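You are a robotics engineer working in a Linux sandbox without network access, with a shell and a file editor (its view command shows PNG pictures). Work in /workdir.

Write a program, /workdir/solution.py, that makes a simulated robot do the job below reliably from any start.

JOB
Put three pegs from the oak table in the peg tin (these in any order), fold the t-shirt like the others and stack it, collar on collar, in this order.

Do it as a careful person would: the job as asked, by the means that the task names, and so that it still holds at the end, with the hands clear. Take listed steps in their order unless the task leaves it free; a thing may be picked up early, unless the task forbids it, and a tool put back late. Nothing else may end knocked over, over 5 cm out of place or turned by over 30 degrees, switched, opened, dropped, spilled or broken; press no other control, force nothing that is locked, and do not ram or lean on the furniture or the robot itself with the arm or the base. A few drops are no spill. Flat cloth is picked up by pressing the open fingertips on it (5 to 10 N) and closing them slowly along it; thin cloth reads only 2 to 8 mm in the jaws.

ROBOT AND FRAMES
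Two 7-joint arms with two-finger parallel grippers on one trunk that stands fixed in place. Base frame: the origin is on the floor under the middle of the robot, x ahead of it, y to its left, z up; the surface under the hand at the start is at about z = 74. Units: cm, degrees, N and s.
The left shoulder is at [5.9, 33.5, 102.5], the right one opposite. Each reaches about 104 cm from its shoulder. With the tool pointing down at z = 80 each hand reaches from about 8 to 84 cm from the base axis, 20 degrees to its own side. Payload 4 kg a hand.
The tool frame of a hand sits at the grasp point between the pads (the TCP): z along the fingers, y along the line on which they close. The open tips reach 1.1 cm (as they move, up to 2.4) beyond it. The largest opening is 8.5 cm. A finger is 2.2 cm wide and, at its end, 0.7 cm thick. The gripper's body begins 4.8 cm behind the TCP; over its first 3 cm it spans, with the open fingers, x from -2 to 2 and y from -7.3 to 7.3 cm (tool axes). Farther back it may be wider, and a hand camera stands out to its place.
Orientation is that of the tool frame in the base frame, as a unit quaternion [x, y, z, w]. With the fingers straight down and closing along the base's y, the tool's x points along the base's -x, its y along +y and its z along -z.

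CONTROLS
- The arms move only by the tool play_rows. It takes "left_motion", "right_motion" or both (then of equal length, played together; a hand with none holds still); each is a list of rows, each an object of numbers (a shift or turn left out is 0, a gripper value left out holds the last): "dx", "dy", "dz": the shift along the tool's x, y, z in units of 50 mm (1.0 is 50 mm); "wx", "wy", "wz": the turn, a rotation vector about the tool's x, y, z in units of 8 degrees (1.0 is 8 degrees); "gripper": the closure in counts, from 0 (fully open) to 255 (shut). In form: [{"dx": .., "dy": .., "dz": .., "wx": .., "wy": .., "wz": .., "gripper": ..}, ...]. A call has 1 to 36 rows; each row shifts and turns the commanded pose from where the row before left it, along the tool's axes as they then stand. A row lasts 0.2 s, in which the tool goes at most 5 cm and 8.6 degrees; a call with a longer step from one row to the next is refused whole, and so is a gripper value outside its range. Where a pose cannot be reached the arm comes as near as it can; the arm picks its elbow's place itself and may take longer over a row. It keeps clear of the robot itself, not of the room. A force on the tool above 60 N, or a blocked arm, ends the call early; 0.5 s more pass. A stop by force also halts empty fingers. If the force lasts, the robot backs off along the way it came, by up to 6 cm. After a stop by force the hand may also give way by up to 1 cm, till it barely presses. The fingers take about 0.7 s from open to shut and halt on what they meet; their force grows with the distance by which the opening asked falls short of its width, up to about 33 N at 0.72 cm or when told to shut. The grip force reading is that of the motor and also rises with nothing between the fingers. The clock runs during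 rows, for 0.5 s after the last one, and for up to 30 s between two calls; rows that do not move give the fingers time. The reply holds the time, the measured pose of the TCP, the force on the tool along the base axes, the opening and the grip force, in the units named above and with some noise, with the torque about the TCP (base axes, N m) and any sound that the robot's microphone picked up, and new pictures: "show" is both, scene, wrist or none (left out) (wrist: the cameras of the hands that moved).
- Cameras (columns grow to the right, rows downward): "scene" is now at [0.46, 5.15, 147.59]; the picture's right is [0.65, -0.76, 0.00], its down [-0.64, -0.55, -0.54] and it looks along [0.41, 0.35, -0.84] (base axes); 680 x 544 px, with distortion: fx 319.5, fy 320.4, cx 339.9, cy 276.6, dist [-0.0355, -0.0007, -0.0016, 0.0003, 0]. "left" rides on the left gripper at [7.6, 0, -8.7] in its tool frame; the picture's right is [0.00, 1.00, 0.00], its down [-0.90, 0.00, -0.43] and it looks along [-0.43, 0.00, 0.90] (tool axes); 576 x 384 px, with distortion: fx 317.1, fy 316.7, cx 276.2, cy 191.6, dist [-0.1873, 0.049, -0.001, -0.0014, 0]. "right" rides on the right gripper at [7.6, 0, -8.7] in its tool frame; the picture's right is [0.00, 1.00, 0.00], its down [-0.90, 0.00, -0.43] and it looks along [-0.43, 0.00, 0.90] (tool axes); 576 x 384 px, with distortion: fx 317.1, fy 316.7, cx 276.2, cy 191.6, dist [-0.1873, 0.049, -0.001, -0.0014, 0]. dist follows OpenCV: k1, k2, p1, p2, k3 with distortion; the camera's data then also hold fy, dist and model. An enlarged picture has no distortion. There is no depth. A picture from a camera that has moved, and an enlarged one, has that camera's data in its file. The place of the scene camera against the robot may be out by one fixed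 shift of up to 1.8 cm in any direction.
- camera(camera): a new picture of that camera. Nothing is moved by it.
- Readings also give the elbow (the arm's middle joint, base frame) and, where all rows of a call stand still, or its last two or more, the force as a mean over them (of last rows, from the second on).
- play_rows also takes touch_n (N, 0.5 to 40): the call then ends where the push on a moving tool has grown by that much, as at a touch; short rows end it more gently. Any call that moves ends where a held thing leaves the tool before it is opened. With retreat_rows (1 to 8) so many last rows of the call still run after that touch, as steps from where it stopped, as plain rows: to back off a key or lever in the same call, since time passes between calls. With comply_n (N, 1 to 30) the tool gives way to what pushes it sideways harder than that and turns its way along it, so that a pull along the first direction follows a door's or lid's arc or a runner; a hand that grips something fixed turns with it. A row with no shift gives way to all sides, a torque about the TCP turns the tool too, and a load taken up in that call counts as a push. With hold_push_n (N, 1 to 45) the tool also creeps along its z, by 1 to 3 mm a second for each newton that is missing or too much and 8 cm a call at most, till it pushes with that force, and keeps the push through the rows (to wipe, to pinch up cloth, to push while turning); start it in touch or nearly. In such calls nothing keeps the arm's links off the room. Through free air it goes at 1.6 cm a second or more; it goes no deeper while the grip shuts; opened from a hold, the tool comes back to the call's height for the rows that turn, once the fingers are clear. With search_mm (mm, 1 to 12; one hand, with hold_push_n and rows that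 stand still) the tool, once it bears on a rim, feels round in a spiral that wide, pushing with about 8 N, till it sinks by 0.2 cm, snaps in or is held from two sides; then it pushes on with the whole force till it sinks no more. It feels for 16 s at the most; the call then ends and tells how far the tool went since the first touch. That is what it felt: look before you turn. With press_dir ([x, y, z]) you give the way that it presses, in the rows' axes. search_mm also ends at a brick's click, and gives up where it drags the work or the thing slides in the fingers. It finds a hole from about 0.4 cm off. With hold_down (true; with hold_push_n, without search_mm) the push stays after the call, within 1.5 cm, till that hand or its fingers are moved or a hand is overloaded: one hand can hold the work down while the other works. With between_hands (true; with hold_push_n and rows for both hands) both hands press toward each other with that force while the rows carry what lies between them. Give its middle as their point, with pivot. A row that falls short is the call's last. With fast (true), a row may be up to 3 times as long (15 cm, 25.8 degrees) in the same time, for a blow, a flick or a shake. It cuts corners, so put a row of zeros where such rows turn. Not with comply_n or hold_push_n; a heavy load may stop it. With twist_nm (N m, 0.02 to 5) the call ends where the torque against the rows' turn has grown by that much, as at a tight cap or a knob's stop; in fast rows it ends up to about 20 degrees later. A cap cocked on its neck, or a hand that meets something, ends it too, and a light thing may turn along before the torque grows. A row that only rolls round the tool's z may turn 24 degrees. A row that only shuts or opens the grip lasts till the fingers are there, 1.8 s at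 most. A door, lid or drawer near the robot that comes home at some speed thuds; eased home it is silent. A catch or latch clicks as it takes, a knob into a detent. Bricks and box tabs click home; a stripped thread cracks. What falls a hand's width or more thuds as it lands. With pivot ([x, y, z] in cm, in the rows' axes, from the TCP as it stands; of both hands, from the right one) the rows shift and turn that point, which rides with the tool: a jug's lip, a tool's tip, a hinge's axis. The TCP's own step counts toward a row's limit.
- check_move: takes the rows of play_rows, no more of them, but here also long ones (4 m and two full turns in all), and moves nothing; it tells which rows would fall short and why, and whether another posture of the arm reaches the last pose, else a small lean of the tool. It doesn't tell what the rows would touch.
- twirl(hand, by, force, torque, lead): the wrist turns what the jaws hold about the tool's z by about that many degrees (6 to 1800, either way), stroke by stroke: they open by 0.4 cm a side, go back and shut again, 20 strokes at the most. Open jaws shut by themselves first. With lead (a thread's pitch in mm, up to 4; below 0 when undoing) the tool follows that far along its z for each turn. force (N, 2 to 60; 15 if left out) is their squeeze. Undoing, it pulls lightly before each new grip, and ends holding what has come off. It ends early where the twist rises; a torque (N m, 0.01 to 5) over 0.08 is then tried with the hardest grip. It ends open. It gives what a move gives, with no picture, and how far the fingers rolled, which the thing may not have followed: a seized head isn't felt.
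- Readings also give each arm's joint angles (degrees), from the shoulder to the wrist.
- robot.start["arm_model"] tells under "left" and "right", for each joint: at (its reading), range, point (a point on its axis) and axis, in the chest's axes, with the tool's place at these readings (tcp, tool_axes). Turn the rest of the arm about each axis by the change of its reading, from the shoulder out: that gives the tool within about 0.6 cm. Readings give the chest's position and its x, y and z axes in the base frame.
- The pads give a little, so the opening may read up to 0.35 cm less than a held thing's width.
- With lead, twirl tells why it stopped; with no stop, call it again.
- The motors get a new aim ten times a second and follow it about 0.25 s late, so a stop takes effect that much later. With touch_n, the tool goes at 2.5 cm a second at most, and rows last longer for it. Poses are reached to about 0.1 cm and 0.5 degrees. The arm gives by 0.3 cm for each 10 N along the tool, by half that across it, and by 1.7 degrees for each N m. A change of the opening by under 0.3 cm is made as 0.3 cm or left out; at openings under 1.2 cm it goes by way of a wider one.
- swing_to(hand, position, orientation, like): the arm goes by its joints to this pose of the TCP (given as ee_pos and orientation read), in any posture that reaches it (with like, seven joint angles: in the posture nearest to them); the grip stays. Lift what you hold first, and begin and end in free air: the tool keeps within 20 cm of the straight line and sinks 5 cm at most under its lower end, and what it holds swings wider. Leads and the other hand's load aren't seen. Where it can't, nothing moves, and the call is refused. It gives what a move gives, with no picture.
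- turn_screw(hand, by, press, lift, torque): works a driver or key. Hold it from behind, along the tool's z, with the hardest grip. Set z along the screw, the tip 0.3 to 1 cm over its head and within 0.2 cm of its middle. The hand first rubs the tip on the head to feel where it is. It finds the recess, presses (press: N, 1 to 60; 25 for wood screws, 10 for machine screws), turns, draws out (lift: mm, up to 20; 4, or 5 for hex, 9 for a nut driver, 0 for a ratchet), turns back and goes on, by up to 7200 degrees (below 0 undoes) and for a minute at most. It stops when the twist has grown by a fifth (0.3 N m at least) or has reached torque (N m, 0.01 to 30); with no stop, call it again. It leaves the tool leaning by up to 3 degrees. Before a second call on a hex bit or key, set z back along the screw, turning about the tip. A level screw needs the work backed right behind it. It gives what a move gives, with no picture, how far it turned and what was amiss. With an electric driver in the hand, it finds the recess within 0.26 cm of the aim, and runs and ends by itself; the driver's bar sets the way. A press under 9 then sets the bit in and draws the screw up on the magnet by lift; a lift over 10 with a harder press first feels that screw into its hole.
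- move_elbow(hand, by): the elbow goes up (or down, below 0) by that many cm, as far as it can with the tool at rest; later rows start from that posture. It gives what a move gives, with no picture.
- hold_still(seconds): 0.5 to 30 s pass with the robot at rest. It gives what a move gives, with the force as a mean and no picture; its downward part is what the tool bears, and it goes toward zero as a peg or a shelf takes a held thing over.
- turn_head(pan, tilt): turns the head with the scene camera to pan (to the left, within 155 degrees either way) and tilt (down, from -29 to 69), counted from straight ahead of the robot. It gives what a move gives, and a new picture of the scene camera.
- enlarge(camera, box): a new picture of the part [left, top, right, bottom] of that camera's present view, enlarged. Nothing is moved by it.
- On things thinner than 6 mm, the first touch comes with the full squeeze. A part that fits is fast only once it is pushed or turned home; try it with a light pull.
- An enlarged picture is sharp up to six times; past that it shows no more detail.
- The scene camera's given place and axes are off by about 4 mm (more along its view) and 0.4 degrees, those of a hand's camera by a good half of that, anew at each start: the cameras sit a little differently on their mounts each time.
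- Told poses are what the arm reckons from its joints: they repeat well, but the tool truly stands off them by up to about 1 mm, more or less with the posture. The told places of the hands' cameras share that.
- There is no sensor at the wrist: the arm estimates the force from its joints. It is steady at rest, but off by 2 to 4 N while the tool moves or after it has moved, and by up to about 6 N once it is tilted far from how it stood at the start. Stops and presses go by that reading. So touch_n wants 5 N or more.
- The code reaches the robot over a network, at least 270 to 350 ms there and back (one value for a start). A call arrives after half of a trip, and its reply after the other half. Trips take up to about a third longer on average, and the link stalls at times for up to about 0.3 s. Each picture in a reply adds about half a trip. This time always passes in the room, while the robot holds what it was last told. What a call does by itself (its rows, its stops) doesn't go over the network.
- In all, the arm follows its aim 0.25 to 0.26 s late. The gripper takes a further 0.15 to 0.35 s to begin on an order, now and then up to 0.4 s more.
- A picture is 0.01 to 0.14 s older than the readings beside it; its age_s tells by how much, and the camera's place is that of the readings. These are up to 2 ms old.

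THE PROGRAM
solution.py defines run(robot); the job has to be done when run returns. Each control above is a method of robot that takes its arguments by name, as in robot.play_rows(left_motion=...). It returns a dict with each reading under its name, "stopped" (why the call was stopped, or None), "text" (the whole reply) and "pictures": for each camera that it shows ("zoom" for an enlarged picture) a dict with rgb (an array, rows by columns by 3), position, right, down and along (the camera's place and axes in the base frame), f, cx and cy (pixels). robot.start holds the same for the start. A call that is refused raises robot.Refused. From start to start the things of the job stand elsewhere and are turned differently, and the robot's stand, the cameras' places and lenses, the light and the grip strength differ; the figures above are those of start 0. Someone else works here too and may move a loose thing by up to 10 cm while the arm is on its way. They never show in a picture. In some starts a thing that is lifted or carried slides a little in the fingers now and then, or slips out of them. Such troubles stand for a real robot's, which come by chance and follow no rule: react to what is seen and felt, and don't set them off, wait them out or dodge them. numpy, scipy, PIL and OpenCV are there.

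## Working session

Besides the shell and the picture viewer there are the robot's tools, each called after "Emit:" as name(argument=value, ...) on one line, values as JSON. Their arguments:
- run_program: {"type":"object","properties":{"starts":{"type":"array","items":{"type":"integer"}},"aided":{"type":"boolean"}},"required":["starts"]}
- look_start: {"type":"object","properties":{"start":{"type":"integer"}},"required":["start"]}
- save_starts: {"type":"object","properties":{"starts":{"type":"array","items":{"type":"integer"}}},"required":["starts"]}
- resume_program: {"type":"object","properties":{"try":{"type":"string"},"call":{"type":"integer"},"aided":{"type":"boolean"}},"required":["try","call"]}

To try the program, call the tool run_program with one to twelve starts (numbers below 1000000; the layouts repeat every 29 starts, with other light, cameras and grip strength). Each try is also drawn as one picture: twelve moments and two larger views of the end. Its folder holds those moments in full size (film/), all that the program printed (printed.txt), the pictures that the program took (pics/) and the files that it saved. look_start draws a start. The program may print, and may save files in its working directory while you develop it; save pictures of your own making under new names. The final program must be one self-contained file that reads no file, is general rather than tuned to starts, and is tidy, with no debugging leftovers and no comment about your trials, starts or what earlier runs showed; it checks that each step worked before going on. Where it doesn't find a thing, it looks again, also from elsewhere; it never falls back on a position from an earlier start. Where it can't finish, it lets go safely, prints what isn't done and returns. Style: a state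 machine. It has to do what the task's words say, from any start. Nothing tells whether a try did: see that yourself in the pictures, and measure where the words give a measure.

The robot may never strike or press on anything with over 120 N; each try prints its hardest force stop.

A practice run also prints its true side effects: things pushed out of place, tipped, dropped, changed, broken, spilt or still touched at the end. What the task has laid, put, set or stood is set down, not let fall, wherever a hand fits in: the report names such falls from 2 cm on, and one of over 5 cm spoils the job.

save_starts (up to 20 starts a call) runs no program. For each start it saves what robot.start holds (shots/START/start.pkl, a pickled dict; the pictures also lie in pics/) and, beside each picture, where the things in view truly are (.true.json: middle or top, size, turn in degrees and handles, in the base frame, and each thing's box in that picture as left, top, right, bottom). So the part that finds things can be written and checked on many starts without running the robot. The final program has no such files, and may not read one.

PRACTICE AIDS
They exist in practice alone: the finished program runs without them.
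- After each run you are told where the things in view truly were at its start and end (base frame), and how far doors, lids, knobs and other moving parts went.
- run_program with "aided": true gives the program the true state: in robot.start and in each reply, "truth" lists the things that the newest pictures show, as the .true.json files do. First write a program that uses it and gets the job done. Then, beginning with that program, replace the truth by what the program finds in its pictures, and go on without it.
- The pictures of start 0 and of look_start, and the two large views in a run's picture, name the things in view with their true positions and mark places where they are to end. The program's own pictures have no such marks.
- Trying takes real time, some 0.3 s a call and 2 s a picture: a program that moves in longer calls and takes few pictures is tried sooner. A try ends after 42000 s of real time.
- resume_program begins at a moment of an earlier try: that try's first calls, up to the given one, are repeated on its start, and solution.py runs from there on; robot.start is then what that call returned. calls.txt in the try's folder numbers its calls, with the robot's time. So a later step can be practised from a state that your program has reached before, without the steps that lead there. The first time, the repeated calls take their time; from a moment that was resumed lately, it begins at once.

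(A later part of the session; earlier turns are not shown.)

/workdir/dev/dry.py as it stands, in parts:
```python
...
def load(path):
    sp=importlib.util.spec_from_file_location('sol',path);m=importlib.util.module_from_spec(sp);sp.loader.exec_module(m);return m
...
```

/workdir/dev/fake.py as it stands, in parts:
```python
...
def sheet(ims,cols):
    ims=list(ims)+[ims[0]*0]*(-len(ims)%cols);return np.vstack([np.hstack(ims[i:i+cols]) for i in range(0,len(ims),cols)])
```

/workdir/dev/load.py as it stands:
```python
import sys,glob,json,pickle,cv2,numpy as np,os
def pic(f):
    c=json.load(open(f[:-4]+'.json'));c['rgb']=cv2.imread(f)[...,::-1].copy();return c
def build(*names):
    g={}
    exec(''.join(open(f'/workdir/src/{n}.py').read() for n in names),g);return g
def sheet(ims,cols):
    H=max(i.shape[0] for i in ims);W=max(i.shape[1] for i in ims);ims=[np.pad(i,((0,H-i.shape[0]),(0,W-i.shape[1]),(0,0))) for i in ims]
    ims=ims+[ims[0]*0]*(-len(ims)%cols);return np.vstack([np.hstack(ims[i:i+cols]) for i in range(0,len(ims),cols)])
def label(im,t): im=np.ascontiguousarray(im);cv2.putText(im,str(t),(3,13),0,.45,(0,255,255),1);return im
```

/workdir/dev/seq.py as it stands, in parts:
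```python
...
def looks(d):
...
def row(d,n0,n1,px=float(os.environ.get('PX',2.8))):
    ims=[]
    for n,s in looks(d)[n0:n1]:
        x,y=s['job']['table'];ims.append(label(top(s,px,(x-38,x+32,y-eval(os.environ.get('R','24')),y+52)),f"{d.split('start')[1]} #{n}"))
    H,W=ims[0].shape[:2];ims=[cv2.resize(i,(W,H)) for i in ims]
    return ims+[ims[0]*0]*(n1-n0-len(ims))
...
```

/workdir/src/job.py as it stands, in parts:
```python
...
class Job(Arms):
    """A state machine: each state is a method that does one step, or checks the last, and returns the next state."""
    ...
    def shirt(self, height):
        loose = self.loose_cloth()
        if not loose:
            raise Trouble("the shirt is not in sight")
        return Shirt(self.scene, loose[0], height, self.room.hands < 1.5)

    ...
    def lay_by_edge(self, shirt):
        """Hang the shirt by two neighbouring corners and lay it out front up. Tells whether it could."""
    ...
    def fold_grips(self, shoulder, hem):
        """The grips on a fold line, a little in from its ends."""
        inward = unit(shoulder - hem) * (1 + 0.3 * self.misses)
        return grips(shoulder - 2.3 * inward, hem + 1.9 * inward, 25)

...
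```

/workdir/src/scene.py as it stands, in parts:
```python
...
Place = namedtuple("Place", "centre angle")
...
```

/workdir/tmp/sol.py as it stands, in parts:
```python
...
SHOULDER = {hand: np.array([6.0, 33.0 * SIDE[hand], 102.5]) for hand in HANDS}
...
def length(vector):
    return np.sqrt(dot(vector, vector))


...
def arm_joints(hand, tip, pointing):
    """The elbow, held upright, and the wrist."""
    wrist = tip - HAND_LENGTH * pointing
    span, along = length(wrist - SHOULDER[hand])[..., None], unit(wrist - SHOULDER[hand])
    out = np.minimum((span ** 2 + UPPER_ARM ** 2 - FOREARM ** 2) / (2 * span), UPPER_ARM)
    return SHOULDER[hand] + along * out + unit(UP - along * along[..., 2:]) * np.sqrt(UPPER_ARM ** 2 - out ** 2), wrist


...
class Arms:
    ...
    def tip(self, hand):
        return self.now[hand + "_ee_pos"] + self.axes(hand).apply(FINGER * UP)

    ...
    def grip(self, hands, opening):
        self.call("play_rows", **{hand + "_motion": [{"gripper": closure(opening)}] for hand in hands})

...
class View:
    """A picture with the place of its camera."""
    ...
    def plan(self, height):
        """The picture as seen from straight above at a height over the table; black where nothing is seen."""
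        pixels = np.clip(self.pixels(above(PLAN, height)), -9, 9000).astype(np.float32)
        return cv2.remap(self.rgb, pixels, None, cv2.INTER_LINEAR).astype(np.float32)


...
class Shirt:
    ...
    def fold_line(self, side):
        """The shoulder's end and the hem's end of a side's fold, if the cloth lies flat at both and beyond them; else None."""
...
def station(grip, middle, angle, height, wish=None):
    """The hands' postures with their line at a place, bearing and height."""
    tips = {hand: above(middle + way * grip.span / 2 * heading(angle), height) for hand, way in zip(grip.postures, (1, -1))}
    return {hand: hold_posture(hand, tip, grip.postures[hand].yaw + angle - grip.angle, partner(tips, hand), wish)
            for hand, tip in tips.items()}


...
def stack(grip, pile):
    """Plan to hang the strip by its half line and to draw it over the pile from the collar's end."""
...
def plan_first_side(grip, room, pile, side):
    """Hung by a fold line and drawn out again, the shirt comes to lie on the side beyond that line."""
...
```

```bash
cd /workdir; export OMP_NUM_THREADS=1 OPENBLAS_NUM_THREADS=1; cat dev/seq.py; cat dev/lg.sh; cat dev/t_below.py; ls runs/013_start29 | head -80; cat dev/mc.py
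```

```text
"""seq.py N0 N1 RUNS: top views of the whole-table pictures of runs once the pegs are done, one row a run."""
from load import *
import re,os
def top(s,px,box,z=74.5):
    c=s['pictures']['zoom'];x0,x1,y0,y1=box;o=c['position']+s.get('job',{}).get('correction',0)
    X,Y=np.meshgrid(np.arange(x1,x0,-1/px),np.arange(y1,y0,-1/px),indexing='ij');P=np.stack([X,Y,X*0+z],-1)-o;w=P@c['along']
    im=cv2.remap(c['rgb'][...,::-1].copy(),(c['cx']+c['f']*(P@c['right'])/w).astype('f4'),(c['cy']+c['f']*(P@c['down'])/w).astype('f4'),cv2.INTER_AREA)
    for t in s.get('truth',[]):
        if t['name']=='white t-shirt':
            for k,p in zip('1234n',t['own_corners']+[t['neck']]): cv2.putText(im,k,(int((y1-p[1])*px)-4,int((x1-p[0])*px)+4),0,.4,(0,0,255),1)
    return im
def looks(d):
    L=open(d+'/log.txt').read();out=[];new=False
    for l in L.split('\n'):
        if l.startswith('== lay ('): new=True
        m=re.match(r'#(\d+) enlarge',l)
        if m and new:
            s=pickle.load(open(f'{d}/st{int(m[1]):03d}.pkl','rb'))
            if s['left_ee_pos'][1]>70 and s['right_ee_pos'][1]<-70: out.append((int(m[1]),s));new=False
    return out
def row(d,n0,n1,px=float(os.environ.get('PX',2.8))):
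    ims=[]
    for n,s in looks(d)[n0:n1]:
        x,y=s['job']['table'];ims.append(label(top(s,px,(x-38,x+32,y-eval(os.environ.get('R','24')),y+52)),f"{d.split('start')[1]} #{n}"))
    H,W=ims[0].shape[:2];ims=[cv2.resize(i,(W,H)) for i in ims]
    return ims+[ims[0]*0]*(n1-n0-len(ims))
if __name__=='__main__':
    n0,n1=int(sys.argv[1]),int(sys.argv[2]);cv2.imwrite('tmp/a.png',sheet(sum((row(d,n0,n1) for d in sys.argv[3:]),[]),n1-n0))
#!/bin/bash
# lg.sh LOG: the log without the moves
grep -v "^#" $1 | grep -v "^== move_peg\|visible_pegs\|^   tin\|^== unfold\|survey\|^== calib\|face_up\|^== recover\|^!! lay\|^!! pinch" | sed 's/\[\[/[/g; s/\]\]/]/g; s/, /,/g; s/^== lay_by_\([a-z]*\).*/BY \1/; s/== //; s/'"'"'//g' | cut -c1-150 | tr -s ' ' | tr '\n' ' ' | sed 's/ TRUE/\nTRUE/g' | uniq | head -${2:-14} | cut -c1-330; echo
"""t_below.py RUNS: the pile and the packet in the hands' pictures, against the truth."""
from load import *
globals().update(build('arms','view','scene','shirt'))
from packet import pile as true_pile,top
ims=[]
for d in sys.argv[1:]:
    c,a=true_pile(int(d.split('start')[1])%29)
    for f in sorted(glob.glob(d+'/st*.pkl')):
        s=pickle.load(open(f,'rb'));k,p=list(s['pictures'].items())[0]
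        if k not in HANDS or p['position'][2]<104 or length(np.array(p['position'][:2])-c)>25: continue
        S=Scene(View(p),s['job']['table']);e=Place(*s['job']['pile']);r=S.pile_below(e)
        rel=lambda q:(placed((q.centre-c)[None],np.zeros(2),-a)[0].round(1),round(wrap(q.angle-a),1))
        try: o=S.overhang(Place(c,a))
        except Trouble as t: o=t
        print(f,k,np.round(p['position']),'head',rel(e),'wrist',r and rel(r),'overhang',o)
        im=top(View(p),c,a,4.1);piece=S.cloth_on(e)
        if piece is not None:
            eye=S.view.position
            for q in placed(eye[:2]+(outline(piece)-eye[:2])*(1-4.1/(eye[2]-74))-c,np.zeros(2),-a)[::3]: cv2.circle(im,(int((18-q[1])*10),int((18-q[0])*10)),1,(255,0,0),-1)
        ims+=[label(cv2.resize(p['rgb'][...,::-1].copy(),(540,360)),f[5:]),im]
cv2.imwrite('tmp/a.png',sheet(ims,4))
calls.txt
film
film.png
log.txt
pics
printed.txt
solution.py
st003.pkl
st004.pkl
st005.pkl
st007.pkl
st008.pkl
st011.pkl
st013.pkl
st018.pkl
st026.pkl
st028.pkl
st033.pkl
st040.pkl
st042.pkl
st047.pkl
st054.pkl
st055.pkl
st064.pkl
st075.pkl
st086.pkl
st103.pkl
st117.pkl
st129.pkl
st145.pkl
st156.pkl
st168.pkl
st182.pkl
"""mc.py N LAYOUTS: the planner on an ideal shirt."""
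import sys,os,types,time;sys.path.insert(0,'/workdir/dev')
from load import build,sheet,label
from fake import TABLES,HIDDEN
from lay import things
globals().update(build('arms','view','scene','shirt','plan','job'))
def shape(mask,free,place=None,up=True):
    s=Shirt.__new__(Shirt);s.mask=mask;s.free=free;s.field=depth(mask);s.ring=outline(mask);s.centre=PLAN[mask].mean(0);s.face_up=up;s.place=place;s.shade=0*s.field;return s
FULL=both_sides(HALF_OUTLINE)
def layout(L):
    T=things(L);g=lambda n:[t for t in T if t['name']==n];hid=HIDDEN.get(L,{})
    pile=hid.get('pile') or (g('folded white t-shirt')[0]['centre'][:2],g('folded white t-shirt')[0]['yaw'])
    tin=hid.get('tin') or (g('peg tin')[0]['centre'][:2],g('peg tin')[0]['yaw']);x,y=TABLES[L]
    return np.array([x+36,y-50.]),Place(np.array(pile[0],float),pile[1]+90.),Place(np.array(tin[0],float),tin[1]),np.array(g('white t-shirt')[0]['centre'][:2])
class Ideal(Job):
    def __init__(s,L):
        Job.__init__(s,types.SimpleNamespace(start={}));s.table,s.pile,s.tin,s.heap=layout(L);s.scene=types.SimpleNamespace(top=filled(rectangle(s.table,0.,TABLE_SIZE)));s.out=[];s.polys=[];s.pegs_in=3
        if os.environ.get('NOTIN'): s.tin=Place(np.array([110.,-80]),0.)
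        s.room=make_room(s.scene.top,s.pile,s.tin)
    def shirt(s,h): return s.cur
    def park(s): pass
    def pile_from_above(s): return types.SimpleNamespace(pile_below=lambda p:p)
    def pinch(s,grip,*a): s.g=total(grip.postures)
    def lay(s,plan,taut=None):
        s.last_lay=plan;w=max(total(station(plan.grip,*st)) for st in plan.stops[:-2]);e=total(station(plan.grip,*plan.stops[-1],trailing(plan.back)))
        s.out.append(f'{s.kind}{float(plan.cost):.0f}'+(f'(!{max(w,e):.0f})' if max(w,e)>3 else ''))
    def put(s,poly,place=None,up=True):
        s.polys.append(poly);m=filled(poly)&(depth(s.scene.top)>-3.5)&(depth(filled(rectangle(*s.pile,PILE_SIZE+2)))<-1);s.cur=shape(pieces(m,100)[0],s.room.hands<1.5,place,up)
    def lying(s,rs,noise):
        p=s.last_lay;t=rs.randn()*noise*1.5;return partial(laid,p.stops[-1][0]+rs.randn(2)*noise*.7,p.stops[-1][1]+t,p.back+t)
def pose(ly,ends,pts=None):
    a,b=ly(hung(np.array([[0.,0],[48,0]]),*ends));return Place(a,bearing(b-a))
def trial(L,seed):
    j=Ideal(L);rs=np.random.RandomState(seed+100*L);G=globals();seen={}
    def spy(grip,room,pile,ends,trail,f=Job.lay_by_edge.__globals__['plan_edge']):
        p=f(grip,room,pile,ends,trail);seen[id(p.grip)]=ends;return p
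    g=Job.lay_by_edge.__globals__;old=g['plan_edge'];g['plan_edge']=spy
    try:
        a=rs.uniform(0,360);j.put(placed([[13,1],[13,-1],[3,-9],[-7,-7],[-9,3],[0,9]],j.heap,a));j.kind='end';j.lay_by_end(j.cur)
        j.put(j.lying(rs,2)(both_sides([[-1,2],[18,7],[36,11],[50,5]])))
        for i in range(3):
            j.kind='pair'
            if j.lay_by_pair(j.cur): break
            j.kind='end';j.lay_by_end(j.cur);j.put(j.lying(rs,2)(both_sides([[-1,2],[18,7],[36,11],[50,5]])))
        ly=j.lying(rs,1.5);k=rs.choice([-1,1])
        if rs.rand()<.5: ends=np.array([[33,24.],[33,-24]]);P=both_sides([[0,17.3],[26,17.3],[27,22],[33,26.5],[35,25]])
        else: ends=np.array([[36.5,24],[1.7,-15.6]])[::k];P=np.array([[0,-17.3],[3,-13],[36,26],[37.5,26.5],[43.3,15.5],[48,5],[48,-5],[43.3,-15.5],[37.5,-26.5],[28.5,-21.3],[29.3,-17.3]])
        if len(P)==10: pl=pose(ly,ends)
        else:
            a,b,c=ly(hung(np.array([[10.,-15],[45,-15],[45,0]]),*ends));an=bearing(b-a);m=np.sign(dot(across(b-a),c-b));P=P*[1,m];pl=Place(a-placed([[10,-15*m]],np.zeros(2),an)[0],an)
        j.put(placed(P,*pl),pl,rs.rand()<.5);state=j.unfold;r='FAIL steps'
        for i in range(9):
            j.kind={'unfold':'u','fold_second_side':'second','fold_onto_pile':'stack'}[state.__name__];n=len(j.out)
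            try: nxt=state()
            except Trouble as e: j.out.append(f'[{e}]'[:32]);state=j.unfold;continue
            if nxt==j.check_stack: r=f"ok {len([o for o in j.out if o[0]!='['])} turn {wrap(j.last_lay.grip.angle-90-j.pile.angle):.0f}";break
            p=j.last_lay
            if nxt==j.fold_second_side:
                k=-j.second_side;j.out[-1]='first'+j.out[-1][1:];a,b=j.lying(rs,.8)(hung(np.array([[0.,0],[48,0]]),*fold_pinches(k)));pl=Place(a,bearing(b-a))
                j.put(placed(np.array([[0,10.9],[45.7,10.3],*HALF_OUTLINE[5:],*(HALF_OUTLINE[::-1]*[1,-1])])*[1,k],*pl),pl)
            elif nxt==j.fold_onto_pile: j.put(placed(both_sides([[0,10.7],[45.7,10.3],*HALF_OUTLINE[5:]]),*pl),pl)
            elif id(p.grip) in seen:
                ends=seen[id(p.grip)];j.out[-1]=('side' if ends[0,1]*ends[1,1]>0 else 'hem' if ends[0,0]<5 else 'top')+j.out[-1][1:]
                a,b=j.lying(rs,1.5)(hung(np.array([[5.,0],[30,0]]),*ends));pl=Place(a-5*unit(b-a),bearing(b-a));j.put(placed(FULL,*pl),pl)
            else: r='FAIL lost';break
            state=nxt
    except Trouble as e: r='FAIL '+str(e)
    g['plan_edge']=old
    return j,f"{L} {r} | "+' '.join(j.out)
def canvas(j):
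    im=np.full((230,330,3),255,'u1');P=lambda p:np.stack([(90-np.asarray(p)[...,1])*2,(115-np.asarray(p)[...,0])*2],-1).round().astype('i4')
    def poly(p,c,t=1): cv2.polylines(im,[P(p)],True,c,t)
    poly(rectangle(j.table,0.,TABLE_SIZE),(0,90,160));poly(rectangle(*j.pile,PILE_SIZE),(0,0,0));poly(rectangle(*j.tin,TIN_SIZE),(255,0,0));poly([j.pile.centre,j.pile.centre+12*heading(j.pile.angle)],(0,0,0))
    for h in HANDS: cv2.circle(im,P(SHOULDER[h][:2]).tolist(),4,(0,0,255),-1)
    return im,poly
def one(a):
    t=time.process_time();j,r=trial(*a);im,poly=canvas(j)
    for p,c in zip(j.polys[-3:],((200,200,200),(0,160,0),(0,0,255))): poly(p,c)
    cv2.putText(im,r[:16],(3,14),0,.5,(0,0,0));print(r,f'{time.process_time()-t:.0f}s',flush=True);return cv2.resize(im,None,fx=.8,fy=.8,interpolation=cv2.INTER_AREA)
if __name__=='__main__':
    from multiprocessing import Pool
    cv2.imwrite('tmp/a.png',sheet(Pool(2).map(one,[(L,s) for L in map(int,sys.argv[2:]) for s in range(int(sys.argv[1]))],1),6))
```

```bash
cd /workdir; grep -v '^#' runs/013_start29/log.txt | cut -c1-220 | tail -80
```

```text
   match[] -> [None, '.'] [41.4, None] 0.5s
== lay_by_pair
== pinch ('r/l', [55.4, 31.0], -41.1, 38.2, 1.1)
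== lay ('cost', 3.3, 'end', [[62.5, 45.0], -76.1, 1.0], 'back', -166.1)
   tin [[31.0, 2.1], 97.2] pile [[53.9, 4.2], -0.1]
== unfold
   TRUE [[60.7, 64.5, 76.0], [29.3, 60.3, 74.9], [46.0, 66.8, 74.6], [66.6, 26.7, 74.2]] [58.1, 50.3, 76.7] 0.44 79.0
   match[] -> [None, '.'] [40.0, None] 0.5s
== lay_by_pair
== pinch ('l/r', [45.9, 61.0], 6.9, 33.0, 3.7)
!! pinch: a pinch took too little cloth
!! lay_by_pair: a pinch took too little cloth
!! unfold: a pinch took too little cloth
== recover
== unfold
   TRUE [[61.1, 65.1, 75.4], [29.3, 62.3, 75.0], [46.4, 67.6, 74.5], [66.6, 28.3, 74.2]] [58.2, 51.8, 76.2] 0.44 78.3
   match[] -> [None, '.'] [38.8, None] 0.5s
== lay_by_pair
== pinch ('r/l', [48.6, 48.6], -35.5, 44.9, 2.4)
== lay ('cost', 4.6, 'end', [[62.5, 45.0], -75.5, 1.0], 'back', -165.5)
   tin [[31.0, 2.1], 97.6] pile [[53.9, 4.2], -1.0]
== unfold
   TRUE [[43.6, 41.6, 75.5], [54.8, 65.9, 74.2], [39.7, 44.3, 74.2], [61.1, 16.8, 75.7]] [58.7, 31.5, 74.2] 0.44 78.0
   match[] -> [None, '.'] [32.1, None] 0.5s
== lay_by_pair
== pinch ('l/r', [49.5, 54.4], 51.5, 30.5, 0.5)
== lay ('cost', 2.6, 'end', [[41.5, 48.5], 46.5, 1.0], 'back', -43.5)
   tin [[31.0, 2.1], 97.2] pile [[53.8, 4.2], -0.5]
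== unfold
   TRUE [[70.6, 40.2, 75.3], [48.8, 59.4, 74.7], [29.6, 37.9, 74.6], [67.8, 21.1, 74.1]] [46.0, 19.0, 74.2] 0.72 77.4
   match[] -> [[[64.7, 62.5], 246.0], '.'] [64.9, None] 0.6s
== fold_first_side
   fold_line[1] -> None [64.9, 0.3] 0.0s
   fold_line[-1] -> None [64.9, 0.3] 0.0s
== lay_by_edge
== pinch ('l/r', [50.0, 29.5], -23.9, 43.2, 0.7)
== lay ('cost', 6.0, 'end', [[50.5, 20.5], 6.1, 1.0], 'back', 96.1)
     ['left hand out of reach, approached as far as the arm can: row 1 (row 1: the arm would meet the other arm; short by 1.6 cm and 2.0 degrees)']
!! lay: a hand fell short
!! lay_by_edge: a hand fell short
!! unfold: a hand fell short
== recover
== lay ('cost', 0.1, 'end', [[34.5, 19.5], -9.2, 1.0], 'back', 80.8)
== unfold
   TRUE [[43.2, 47.1, 77.6], [44.5, 62.3, 74.8], [35.5, 62.8, 75.2], [33.9, 22.3, 76.3]] [35.0, 42.1, 75.4] 0.38 78.5
   match[] -> [None, '.'] [33.0, None] 0.5s
== lay_by_pair
== pinch ('r/l', [33.8, 40.9], -91.4, 44.3, 0.1)
== lay ('cost', 2.0, 'end', [[41.0, 48.5], -131.4, 1.0], 'back', -41.4)
   tin [[31.0, 2.1], 96.4] pile [[53.9, 4.2], -1.9]
== unfold
   TRUE [[52.8, 29.0, 75.1], [62.6, 60.5, 75.0], [56.3, 65.6, 76.6], [26.3, 30.8, 78.0]] [47.0, 40.9, 74.2] 0.4 78.1
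   match[] -> [[[58.2, 44.4], 165.0], '.'] [50.4, None] 0.5s
== fold_first_side
   fold_line[1] -> None [50.4, 0.5] 0.0s
   fold_line[-1] -> None [50.4, 0.4] 0.0s
== lay_by_edge
== pinch ('r/l', [56.1, 45.2], -106.8, 30.3, 0.2)
== lay ('cost', 6.5, 'end', [[66.5, 35.5], -121.8, 1.0], 'back', -211.8)
   tin [[31.0, 2.1], 97.2] pile [[53.9, 4.2], -0.6]
== unfold
   TRUE [[59.1, 19.7, 75.1], [77.4, 48.5, 74.7], [51.3, 74.8, 74.2], [24.0, 31.9, 75.1]] [29.4, 58.9, 74.2] 0.94 76.1
   match[] -> [[[68.7, 34.3], 150.0], '.'] [152.4, None] 0.7s
== fold_first_side
   fold_line[1] -> [[25.0, 49.7], [62.7, 25.6]] [152.4, 0.1] 0.0s
   fold_line[-1] -> [[35.1, 66.3], [73.7, 43.5]] [152.4, 0.1] 0.0s
== lay_by_edge
== pinch ('r/l', [38.6, 52.2], -121.4, 47.5, 0.4)
== lay ('cost', 6.6, 'end', [[46.5, 55.5], -151.4, 1.0], 'back', -61.4)
   tin [[31.0, 2.1], 97.4] pile [[53.9, 4.2], -0.6]
== unfold
   TRUE [[49.2, 16.5, 74.8], [79.3, 33.3, 74.9], [69.8, 69.3, 74.3], [23.9, 44.5, 74.9]] [52.0, 47.5, 74.2] 0.76 76.7
   match[] -> [[[63.9, 25.0], 120.0], '.'] [137.0, None] 0.8s
== fold_first_side
   fold_line[1] -> None [137.0, 0.5] 0.0s
   fold_line[-1] -> None [137.0, 0.5] 0.0s
== lay_by_edge
== pinch ('l/r', [37.6, 31.9], 133.2, 33.3, 0.9)
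== lay ('cost', 2.4, 'end', [[29.5, 49.0], 83.2, 1.0], 'back', -6.8)
   tin [[31.0, 2.1], 97.3] pile [[53.9, 4.2], -0.6]
```

```bash
cd /workdir/dev; export OMP_NUM_THREADS=1 OPENBLAS_NUM_THREADS=1; cd /workdir; cat > dev/seq2.py <<'E'
"""seq2.py RUN: all top views of one run, five a row."""
from seq import *
ims=row(sys.argv[1],0,len(looks(sys.argv[1])),3.6)
cv2.imwrite('tmp/a.png',sheet(ims,5))
E
python dev/seq2.py runs/013_start29
```

```text
(no output)
```

View /workdir/tmp/a.png

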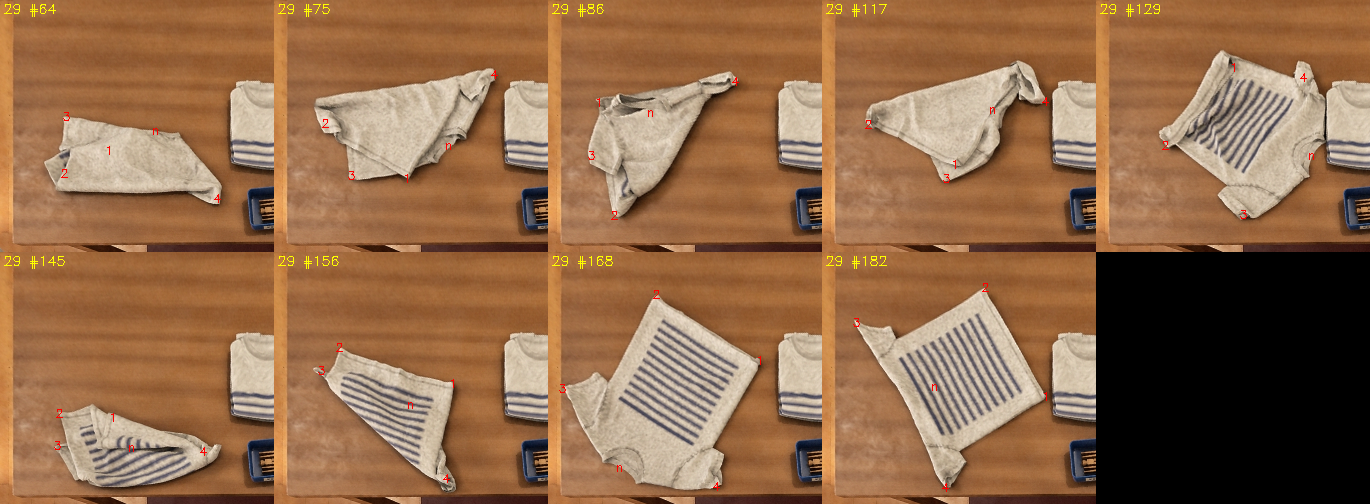

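```bash
cd /workdir; export OMP_NUM_THREADS=1 OPENBLAS_NUM_THREADS=1; python dev/t_below.py runs/013_start{36,43,32}; for s in 36 43 32; do grep -h "widths\|== pinch\|== lay (" runs/013_start$s/log.txt | tail -7 | cut -c1-200; echo; done; cat dev/packet.py
```

```text
runs/013_start36/st121.pkl right [ 43. -24. 122.] head (array([0.7, 0. ]), np.float64(3.4)) wrist (array([0.1, 0. ]), np.float64(3.5)) overhang 0.07866394088104123
runs/013_start36/st135.pkl right [ 43. -24. 122.] head (array([0.7, 0. ]), np.float64(3.4)) wrist (array([0.3, 0.3]), np.float64(0.4)) overhang 2.566024603965541
runs/013_start43/st139.pkl right [ 50. -25. 122.] head (array([0.6, 0. ]), np.float64(4.1)) wrist (array([-0.1, -0.1]), np.float64(2.5)) overhang -0.36575297999512557
runs/013_start43/st152.pkl right [ 50. -25. 122.] head (array([0.6, 0. ]), np.float64(4.1)) wrist None overhang 1.883720834689326
runs/013_start32/st144.pkl right [ 61. -13. 122.] head (array([1.1, 0.4]), np.float64(1.5)) wrist (array([-0. ,  0.1]), np.float64(0.1)) overhang -0.43188536820743195
runs/013_start32/st159.pkl right [ 61. -13. 122.] head (array([1.1, 0.4]), np.float64(1.5)) wrist None overhang 2.1935751661816614
== lay ('cost', 3.6, 'end', [[37.5, 19.5], -74.6, 1.0], 'back', 15.4)
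   widths [27.1, 27.4, 27.6, 27.7, 27.7, 27.8, 27.6, 27.6, 27.7, 28.0, 33.3, 35.1, 36.3, 33.4, 29.6] crooked 0.8 2.2
== pinch ('r/l', [54.3, 24.9], -73.8, 42.1, 0.2)
== lay ('cost', 0.6, 'end', [[54.8, 25.0], -73.8, 1], 'back', -163.8)
   widths [20.9, 21.3, 21.2, 21.2, 21.2, 21.1, 21.0, 20.6, 20.5, 20.4, 20.2, 20.2, 20.3, 20.3, 20.1] crooked 0.2 0.5
== pinch ('l/r', [45.6, 21.6], 17.2, 13.3, 1.7)
== lay ('cost', 3.5, 'end', [[43.7, -22.0], 95.6, 5.5], 'back', 5.6)

== lay ('cost', 1.3, 'end', [[48.0, 18.0], 16.9, 1.0], 'back', -73.1)
   widths [25.4, 25.3, 25.7, 25.9, 26.2, 26.2, 26.2, 26.3, 26.0, 25.7, 31.0, 30.9, 31.5, 33.0, 30.9] crooked 0.2 1.3
== pinch ('l/r', [53.2, 0.5], 19.3, 41.9, 0.1)
== lay ('cost', 0.5, 'end', [[53.3, 0.0], 19.3, 1], 'back', 109.3)
   widths [22.3, 22.5, 22.1, 21.7, 21.5, 21.4, 21.1, 20.7, 20.5, 20.5, 20.3, 20.5, 20.1, 19.9, 19.7] crooked 0.2 0.2
== pinch ('l/r', [51.3, 8.7], 108.9, 13.4, 1.8)
== lay ('cost', 2.5, 'end', [[50.9, -25.6], 106.5, 5.5], 'back', 16.5)

== lay ('cost', 1.9, 'end', [[58.5, 7.5], 18.6, 1.0], 'back', 108.6)
   widths [29.4, 29.6, 29.4, 29.3, 28.6, 28.3, 28.1, 28.3, 28.1, 28.1, 32.2, 34.3, 36.0, 37.4, 36.2] crooked 0.2 1.9
== pinch ('l/r', [53.2, 25.5], 17.1, 42.3, 0.2)
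== lay ('cost', 0.7, 'end', [[53.1, 26.0], 17.1, 1], 'back', -72.9)
   widths [21.6, 21.5, 21.6, 21.3, 21.1, 21.3, 20.7, 20.8, 21.0, 20.9, 21.0, 20.9, 21.2, 21.6, 21.9] crooked 0.4 0.1
== pinch ('l/r', [55.5, 16.8], 107.1, 13.7, 0.8)
== lay ('cost', 1.7, 'end', [[60.4, -11.4], 99.1, 5.5], 'back', 9.1)

"""packet.py RUNS: the finished packet from above in the true pile's frame (lines: pile, and 2.5 cm round it)."""
from load import *
import re
globals().update(build('arms','view'))
from lay import things
from fake import HIDDEN
def pile(L):
    t=[t for t in things(L) if t['name']=='folded white t-shirt'];p=HIDDEN.get(L,{}).get('pile') or (t[0]['centre'][:2],t[0]['yaw']);return np.array(p[0],float),p[1]+90.
def top(v,c,a,z,px=10,half=18):
    X,Y=np.meshgrid(np.arange(half,-half,-1/px),np.arange(half,-half,-1/px),indexing='ij');P=placed(np.stack([X,Y],-1).reshape(-1,2),c,a).reshape(*X.shape,2)
    im=cv2.remap(v.rgb[...,::-1].copy(),v.pixels(above(P,z)).astype('f4'),None,cv2.INTER_LINEAR)
    for g,col in((0,(0,200,0)),(2.5,(0,0,255))): cv2.rectangle(im,(int((half-10.75-g)*px),int((half-12.2-g)*px)),(int((half+10.75+g)*px),int((half+12.2+g)*px)),col,1)
    return im
if __name__=='__main__':
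    ims=[]
    for d in sys.argv[1:]:
        c,a=pile(int(d.split('start')[1])%29);F=sorted(glob.glob(d+'/st*.pkl'));S=[pickle.load(open(f,'rb')) for f in F[-4:]]
        s=pickle.load(open(F[4],'rb'));cor=S[-1]['job']['correction'];ims.append(label(top(View(list(s['pictures'].values())[0],cor),c,a,3.9),'before'))
        for s in (S[0],S[2],S[3]):
            k,p=list(s['pictures'].items())[0];ims.append(label(top(View(p,cor if k in('zoom','scene') else 0.),c,a,5.6),d[-11:]+k))
    cv2.imwrite('tmp/a.png',sheet(ims,4))
```

View /workdir/tmp/a.png

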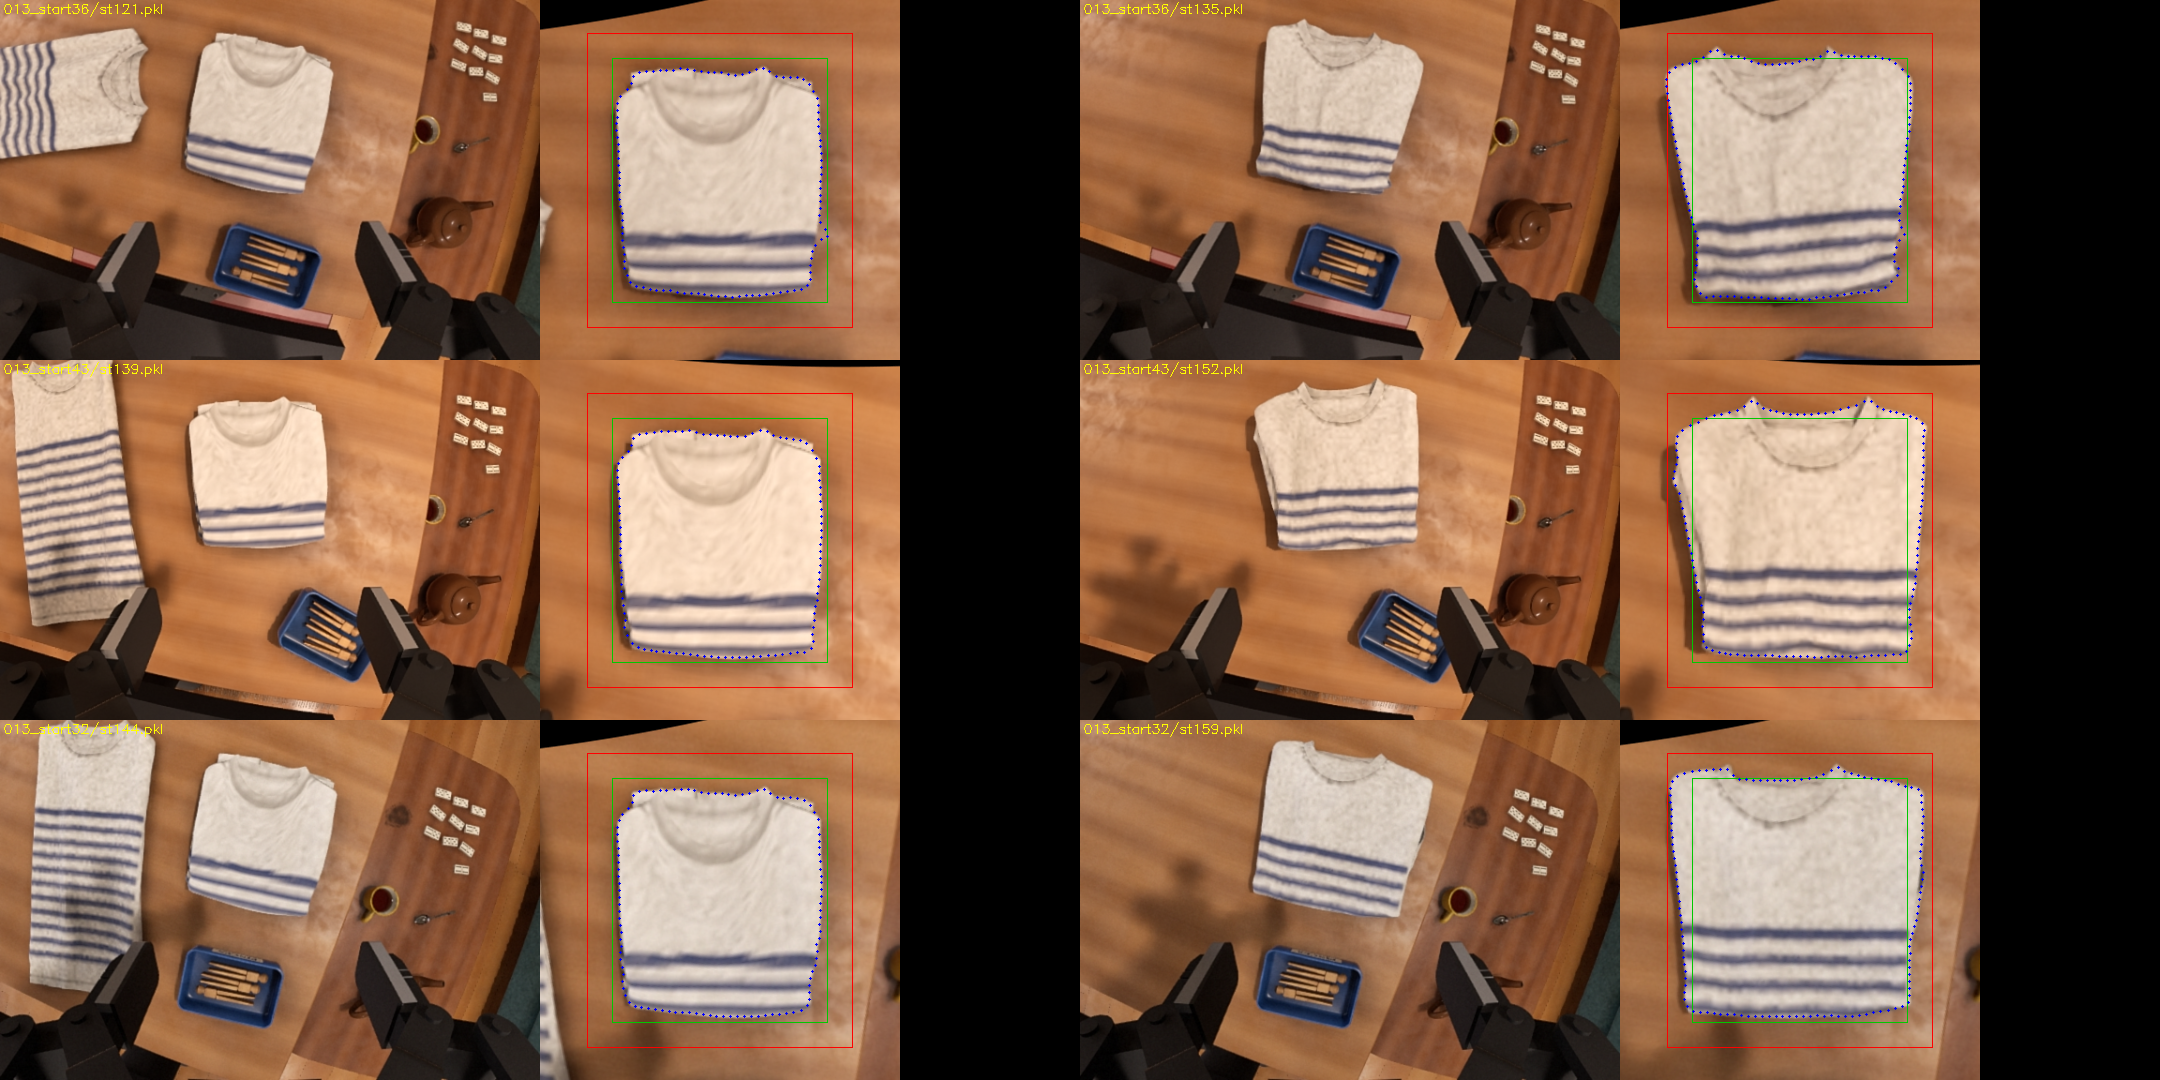

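```bash
cd /workdir; export OMP_NUM_THREADS=1 OPENBLAS_NUM_THREADS=1; python - <<'E'
import pickle,glob
for d,f in ((36,135),(43,152),(32,159)):
    s=pickle.load(open(f'runs/013_start{d}/st{f}.pkl','rb'))
    for t in s['truth']:
        if 'shirt' in t['name']: print(d,{k:v for k,v in t.items() if k not in('box',)})
E
tail -5 runs/013_start36/printed.txt; ls runs/013_start36/film
```

```text
36 {'name': 'white t-shirt', 'centre': [52.2, -20.7, 79.5], 'corners': [[40.2, -12.3, 79.6], [43.2, -31.6, 79.5], [62.6, -32.1, 78.8], [62.7, -9.4, 77.6]], 'top_z': 81.8, 'own_corners': [[62.9, -12.7, 79.1], [64.0, -29.1, 78.9], [57.9, -21.8, 78.6], [57.0, -19.9, 78.7]], 'lies_open': 0.28, 'neck': [63.4, -18.5, 78.5]}
36 {'name': 'folded white t-shirt', 'centre': [52.2, -21.3, 77.1], 'size': [21.5, 24.4, 2.1], 'yaw': -88.0, 'tilt': 0, 'foot_top_z': [76.1, 78.1]}
36 {'name': 'folded white t-shirt', 'centre': [53.1, -20.7, 75.0], 'size': [21.5, 24.4, 2.1], 'yaw': -90.0, 'tilt': 0, 'foot_top_z': [73.8, 76.2]}
43 {'name': 'white t-shirt', 'centre': [59.4, -23.2, 79.3], 'corners': [[46.9, -16.4, 79.7], [50.8, -35.8, 79.8], [72.5, -31.6, 79.7], [66.2, -9.3, 79.9]], 'top_z': 82.1, 'own_corners': [[66.5, -10.7, 79.0], [71.8, -30.2, 78.2], [62.8, -19.2, 79.6], [65.6, -22.7, 78.7]], 'lies_open': 0.3, 'neck': [71.9, -20.9, 77.7]}
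43 {'name': 'folded white t-shirt', 'centre': [59.2, -23.0, 77.1], 'size': [21.5, 24.4, 2.1], 'yaw': -76.0, 'tilt': 0, 'foot_top_z': [76.1, 78.1]}
43 {'name': 'folded white t-shirt', 'centre': [60.2, -21.7, 75.0], 'size': [21.5, 24.4, 2.1], 'yaw': -78.0, 'tilt': 0, 'foot_top_z': [73.8, 76.2]}
32 {'name': 'white t-shirt', 'centre': [69.1, -9.7, 79.3], 'corners': [[56.3, -1.3, 79.1], [60.4, -22.2, 80.6], [80.7, -20.4, 79.8], [78.5, 4.2, 78.2]], 'top_z': 81.3, 'own_corners': [[78.2, -5.5, 79.6], [79.2, -20.6, 78.9], [73.8, -10.4, 78.6], [75.3, -8.1, 78.6]], 'lies_open': 0.31, 'neck': [80.6, -6.4, 77.7]}
32 {'name': 'folded white t-shirt', 'centre': [68.9, -10.1, 77.1], 'size': [21.5, 24.4, 2.1], 'yaw': -81.0, 'tilt': 0, 'foot_top_z': [76.1, 78.1]}
32 {'name': 'folded white t-shirt', 'centre': [70.0, -8.9, 75.0], 'size': [21.5, 24.4, 2.1], 'yaw': -84.0, 'tilt': 0, 'foot_top_z': [73.8, 76.2]}
00_0s.png
01_18s.png
02_40s.png
03_61s.png
04_96s.png
05_119s.png
06_150s.png
07_185s.png
08_229s.png
09_274s.png
10_347s.png
11_400s.png
```

```bash
cd /workdir; export OMP_NUM_THREADS=1 OPENBLAS_NUM_THREADS=1; grep -n "meet the other" -B9 -A3 runs/013_start29/log.txt | cut -c1-260; grep -c "meet the other" runs/01*/log.txt | grep -v ":0"; grep -h "out of reach" runs/01[23]*/log.txt | cut -c1-230; cat dev/load.py
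```

```text
195-#131 play_rows4 [] t=389.3 real=3642 l:[69.6, 20.9, 75.5] ln9 j3=-22 F[-0.4, -1.4, -0.1] o4.0 r:[30.8, 37.2, 75.9] ln30 j3=-51 F[-1.1, -0.3, -1.0] o4.0 
196-#132 play_rows3 [] t=390.8 real=3665 l:[69.7, 20.8, 74.3] ln9 j3=-22 F[-0.9, -1.4, 2.8] o4.0 r:[30.4, 38.0, 74.6] ln30 j3=-52 F[-0.4, -1.1, 1.0] o4.0 
197-#133 play_rows1 [] t=392.0 real=3681 l:[69.7, 20.8, 74.3] ln9 j3=-22 F[-1.0, -1.3, 3.4] o4.0 r:[30.4, 38.1, 74.6] ln30 j3=-52 F[0.1, -2.2, 3.5] o4.05 
198-#134 play_rows1 [] t=393.1 real=3698 l:[69.7, 20.8, 74.3] ln9 j3=-22 F[-1.5, -0.9, 4.6] o4.0 r:[30.4, 38.1, 74.6] ln30 j3=-52 F[0.1, -2.2, 3.5] o4.05 
199-#135 play_rows9 [] t=396.2 real=3757 l:[69.9, 20.6, 74.4] ln9 j3=-22 F[-2.2, -2.0, 8.2] o0.44 r:[30.4, 38.2, 74.8] ln30 j3=-52 F[-0.8, -0.2, 2.9] o0.36 
200-== lay ('cost', 6.0, 'end', [[50.5, 20.5], 6.1, 1.0], 'back', 96.1)
201-#136 play_rows10 ['fast'] t=400.0 real=3833 l:[68.0, 61.1, 111.0] ln32 j3=-21 F[-1.8, -2.3, 1.3] o0.41 r:[24.7, 56.4, 111.2] ln75 j3=-99 F[-2.0, 1.4, -2.4] o0.32 
202-#137 play_rows3 ['touch_n'] t=402.4 real=3878 l:[70.7, 61.4, 111.4] ln39 j3=-20 F[-3.3, -1.7, 1.4] o0.41 r:[22.7, 56.1, 111.4] ln75 j3=-98 F[1.9, 2.3, -2.1] o0.32 stopped in row 3 (right hand): the force on the tool changed by as muc
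203-#138 play_rows19 [] t=403.6 real=3902 l:[70.8, 59.5, 109.7] ln36 j3=-20 F[-5.7, -3.1, 1.7] o0.41 r:[23.0, 53.0, 108.3] ln69 j3=-84 F[1.0, 2.1, -0.4] o0.32 
204:     ['left hand out of reach, approached as far as the arm can: row 1 (row 1: the arm would meet the other arm; short by 1.6 cm and 2.0 degrees)']
205-!! lay: a hand fell short
206-!! lay_by_edge: a hand fell short
207-!! unfold: a hand fell short
runs/013_start29/log.txt:1
     ['right hand out of reach, approached as far as the arm can: row 18 (row 18: joint 1 at its end (1 is at the shoulder); short by 7.2 cm and 7.0 degrees)']
     ['left hand out of reach, approached as far as the arm can: row 1 (row 1: the arm would meet the other arm; short by 1.6 cm and 2.0 degrees)']
import sys,glob,json,pickle,cv2,numpy as np,os
def pic(f):
    c=json.load(open(f[:-4]+'.json'));c['rgb']=cv2.imread(f)[...,::-1].copy();return c
def build(*names):
    g={}
    exec(''.join(open(f'/workdir/src/{n}.py').read() for n in names),g);return g
def sheet(ims,cols):
    H=max(i.shape[0] for i in ims);W=max(i.shape[1] for i in ims);ims=[np.pad(i,((0,H-i.shape[0]),(0,W-i.shape[1]),(0,0))) for i in ims]
    ims=ims+[ims[0]*0]*(-len(ims)%cols);return np.vstack([np.hstack(ims[i:i+cols]) for i in range(0,len(ims),cols)])
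def label(im,t): im=np.ascontiguousarray(im);cv2.putText(im,str(t),(3,13),0,.45,(0,255,255),1);return im
```

```bash
cd /workdir; export OMP_NUM_THREADS=1 OPENBLAS_NUM_THREADS=1; cat > dev/replay.py <<'E'
"""replay: a Job at a recorded look, with the moves left out."""
import sys,types;sys.path.insert(0,'/workdir/dev')
from load import *
G=build('arms','view','scene','shirt','plan','job');globals().update(G)
class Replay(Job):
    def __init__(s,f):
        st=pickle.load(open(f,'rb'));Job.__init__(s,types.SimpleNamespace(start=st));j=st['job']
        s.table,s.correction,s.tin,s.pile=j['table'],j['correction'],Place(*j['tin']),Place(*j['pile']);s.pegs_in=3;s.st=st
    def park(s): pass
    def zoom(s,*a): return View(s.st['pictures']['zoom'],s.correction)
    def pinch(s,grip,*a): pass
    def lay(s,plan,taut=0): s.last_lay=plan
def gap(postures):
    P=[]
    for hand,p in postures.items():
        e,w=arm_joints(hand,p.tip,p.pointing);P.append(np.stack([a+(b-a)*t for a,b in((SHOULDER[hand],e),(e,w),(w,p.tip-9*p.pointing)) for t in(0,.25,.5,.75)]))
    return length(P[0][:,None]-P[1]).min()
def tell(plan):
    print('cost',round(float(plan.cost),1),list(plan.grip.postures),'grip',plan.grip.middle.round(),round(float(plan.grip.angle)),'end',plan.stops[-1][0].round(),round(float(plan.stops[-1][1])),'back',round(float(plan.back)))
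    for s in plan.stops:
        st=station(plan.grip,*s);print('  ',[(h[0],p.tip.round().tolist(),round(float(p.cost),1)) for h,p in st.items()],len(st)>1 and round(gap(st),1))
E
python - <<'E'
import sys;sys.path.insert(0,'dev')
from replay import *
j=Replay('runs/013_start29/st129.pkl');s=j.shirt(.4);j.lay_by_edge(s);tell(j.last_lay)
j=Replay('runs/013_start29/st168.pkl');s=j.shirt(.4)
for side in(1,-1):
    for g in j.fold_grips(*s.fold_line(side)): print(side);tell(plan_first_side(g,j.room,j.pile,side))
E
```

```text
cost 6.0 ['left', 'right'] grip [50. 30.] -24 end [50. 20.] 6 back 96
   [('l', [70.0, 21.0, 83.0], 0.0), ('r', [30.0, 38.0, 83.0], 0.1)] 16.9
   [('l', [70.0, 38.0, 100.0], 0.0), ('r', [27.0, 47.0, 100.0], 0.2)] 17.8
   [('l', [68.0, 61.0, 111.0], 0.0), ('r', [25.0, 56.0, 111.0], 0.7)] 17.0
   [('l', [70.0, 42.0, 93.0], 0.0), ('r', [27.0, 37.0, 93.0], 0.1)] 18.2
   [('l', [72.0, 27.0, 78.0], 0.0), ('r', [29.0, 22.0, 78.0], 0.0)] 25.5
   [('l', [72.0, 23.0, 75.0], 0.0), ('r', [29.0, 18.0, 75.0], 0.0)] 23.9
1
cost 14.9 ['left', 'right'] grip [44. 38.] 147 end [44. 42.] 32 back -58
   [('l', [27.0, 48.0, 83.0], 0.1), ('r', [61.0, 27.0, 83.0], 0.1)] 39.8
   [('l', [49.0, 45.0, 100.0], 0.0), ('r', [57.0, 5.0, 100.0], 0.0)] 42.9
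   [('l', [82.0, 21.0, 111.0], 0.2), ('r', [47.0, -1.0, 111.0], 0.2)] 37.7
   [('l', [71.0, 37.0, 93.0], 0.1), ('r', [37.0, 15.0, 93.0], 0.5)] 33.0
   [('l', [63.0, 50.0, 78.0], 0.3), ('r', [29.0, 28.0, 78.0], 1.2)] 25.6
   [('l', [61.0, 53.0, 75.0], 0.4), ('r', [27.0, 31.0, 75.0], 3.5)] 31.6
1
cost 20.3 ['right', 'left'] grip [44. 38.] 147 end [58. 40.] 267 back 177
   [('r', [27.0, 48.0, 83.0], 0.2), ('l', [61.0, 27.0, 83.0], 0.0)] 19.7
   [('r', [14.0, 34.0, 100.0], 0.2), ('l', [53.0, 45.0, 100.0], 0.0)] 15.4
   [('r', [19.0, 22.0, 111.0], 1.3), ('l', [21.0, 62.0, 111.0], 0.0)] 19.4
   [('r', [38.0, 21.0, 93.0], 1.4), ('l', [40.0, 62.0, 93.0], 0.0)] 18.6
   [('r', [54.0, 20.0, 78.0], 2.4), ('l', [55.0, 61.0, 78.0], 0.0)] 21.7
   [('r', [58.0, 20.0, 75.0], 5.8), ('l', [59.0, 61.0, 75.0], 0.0)] 24.7
```

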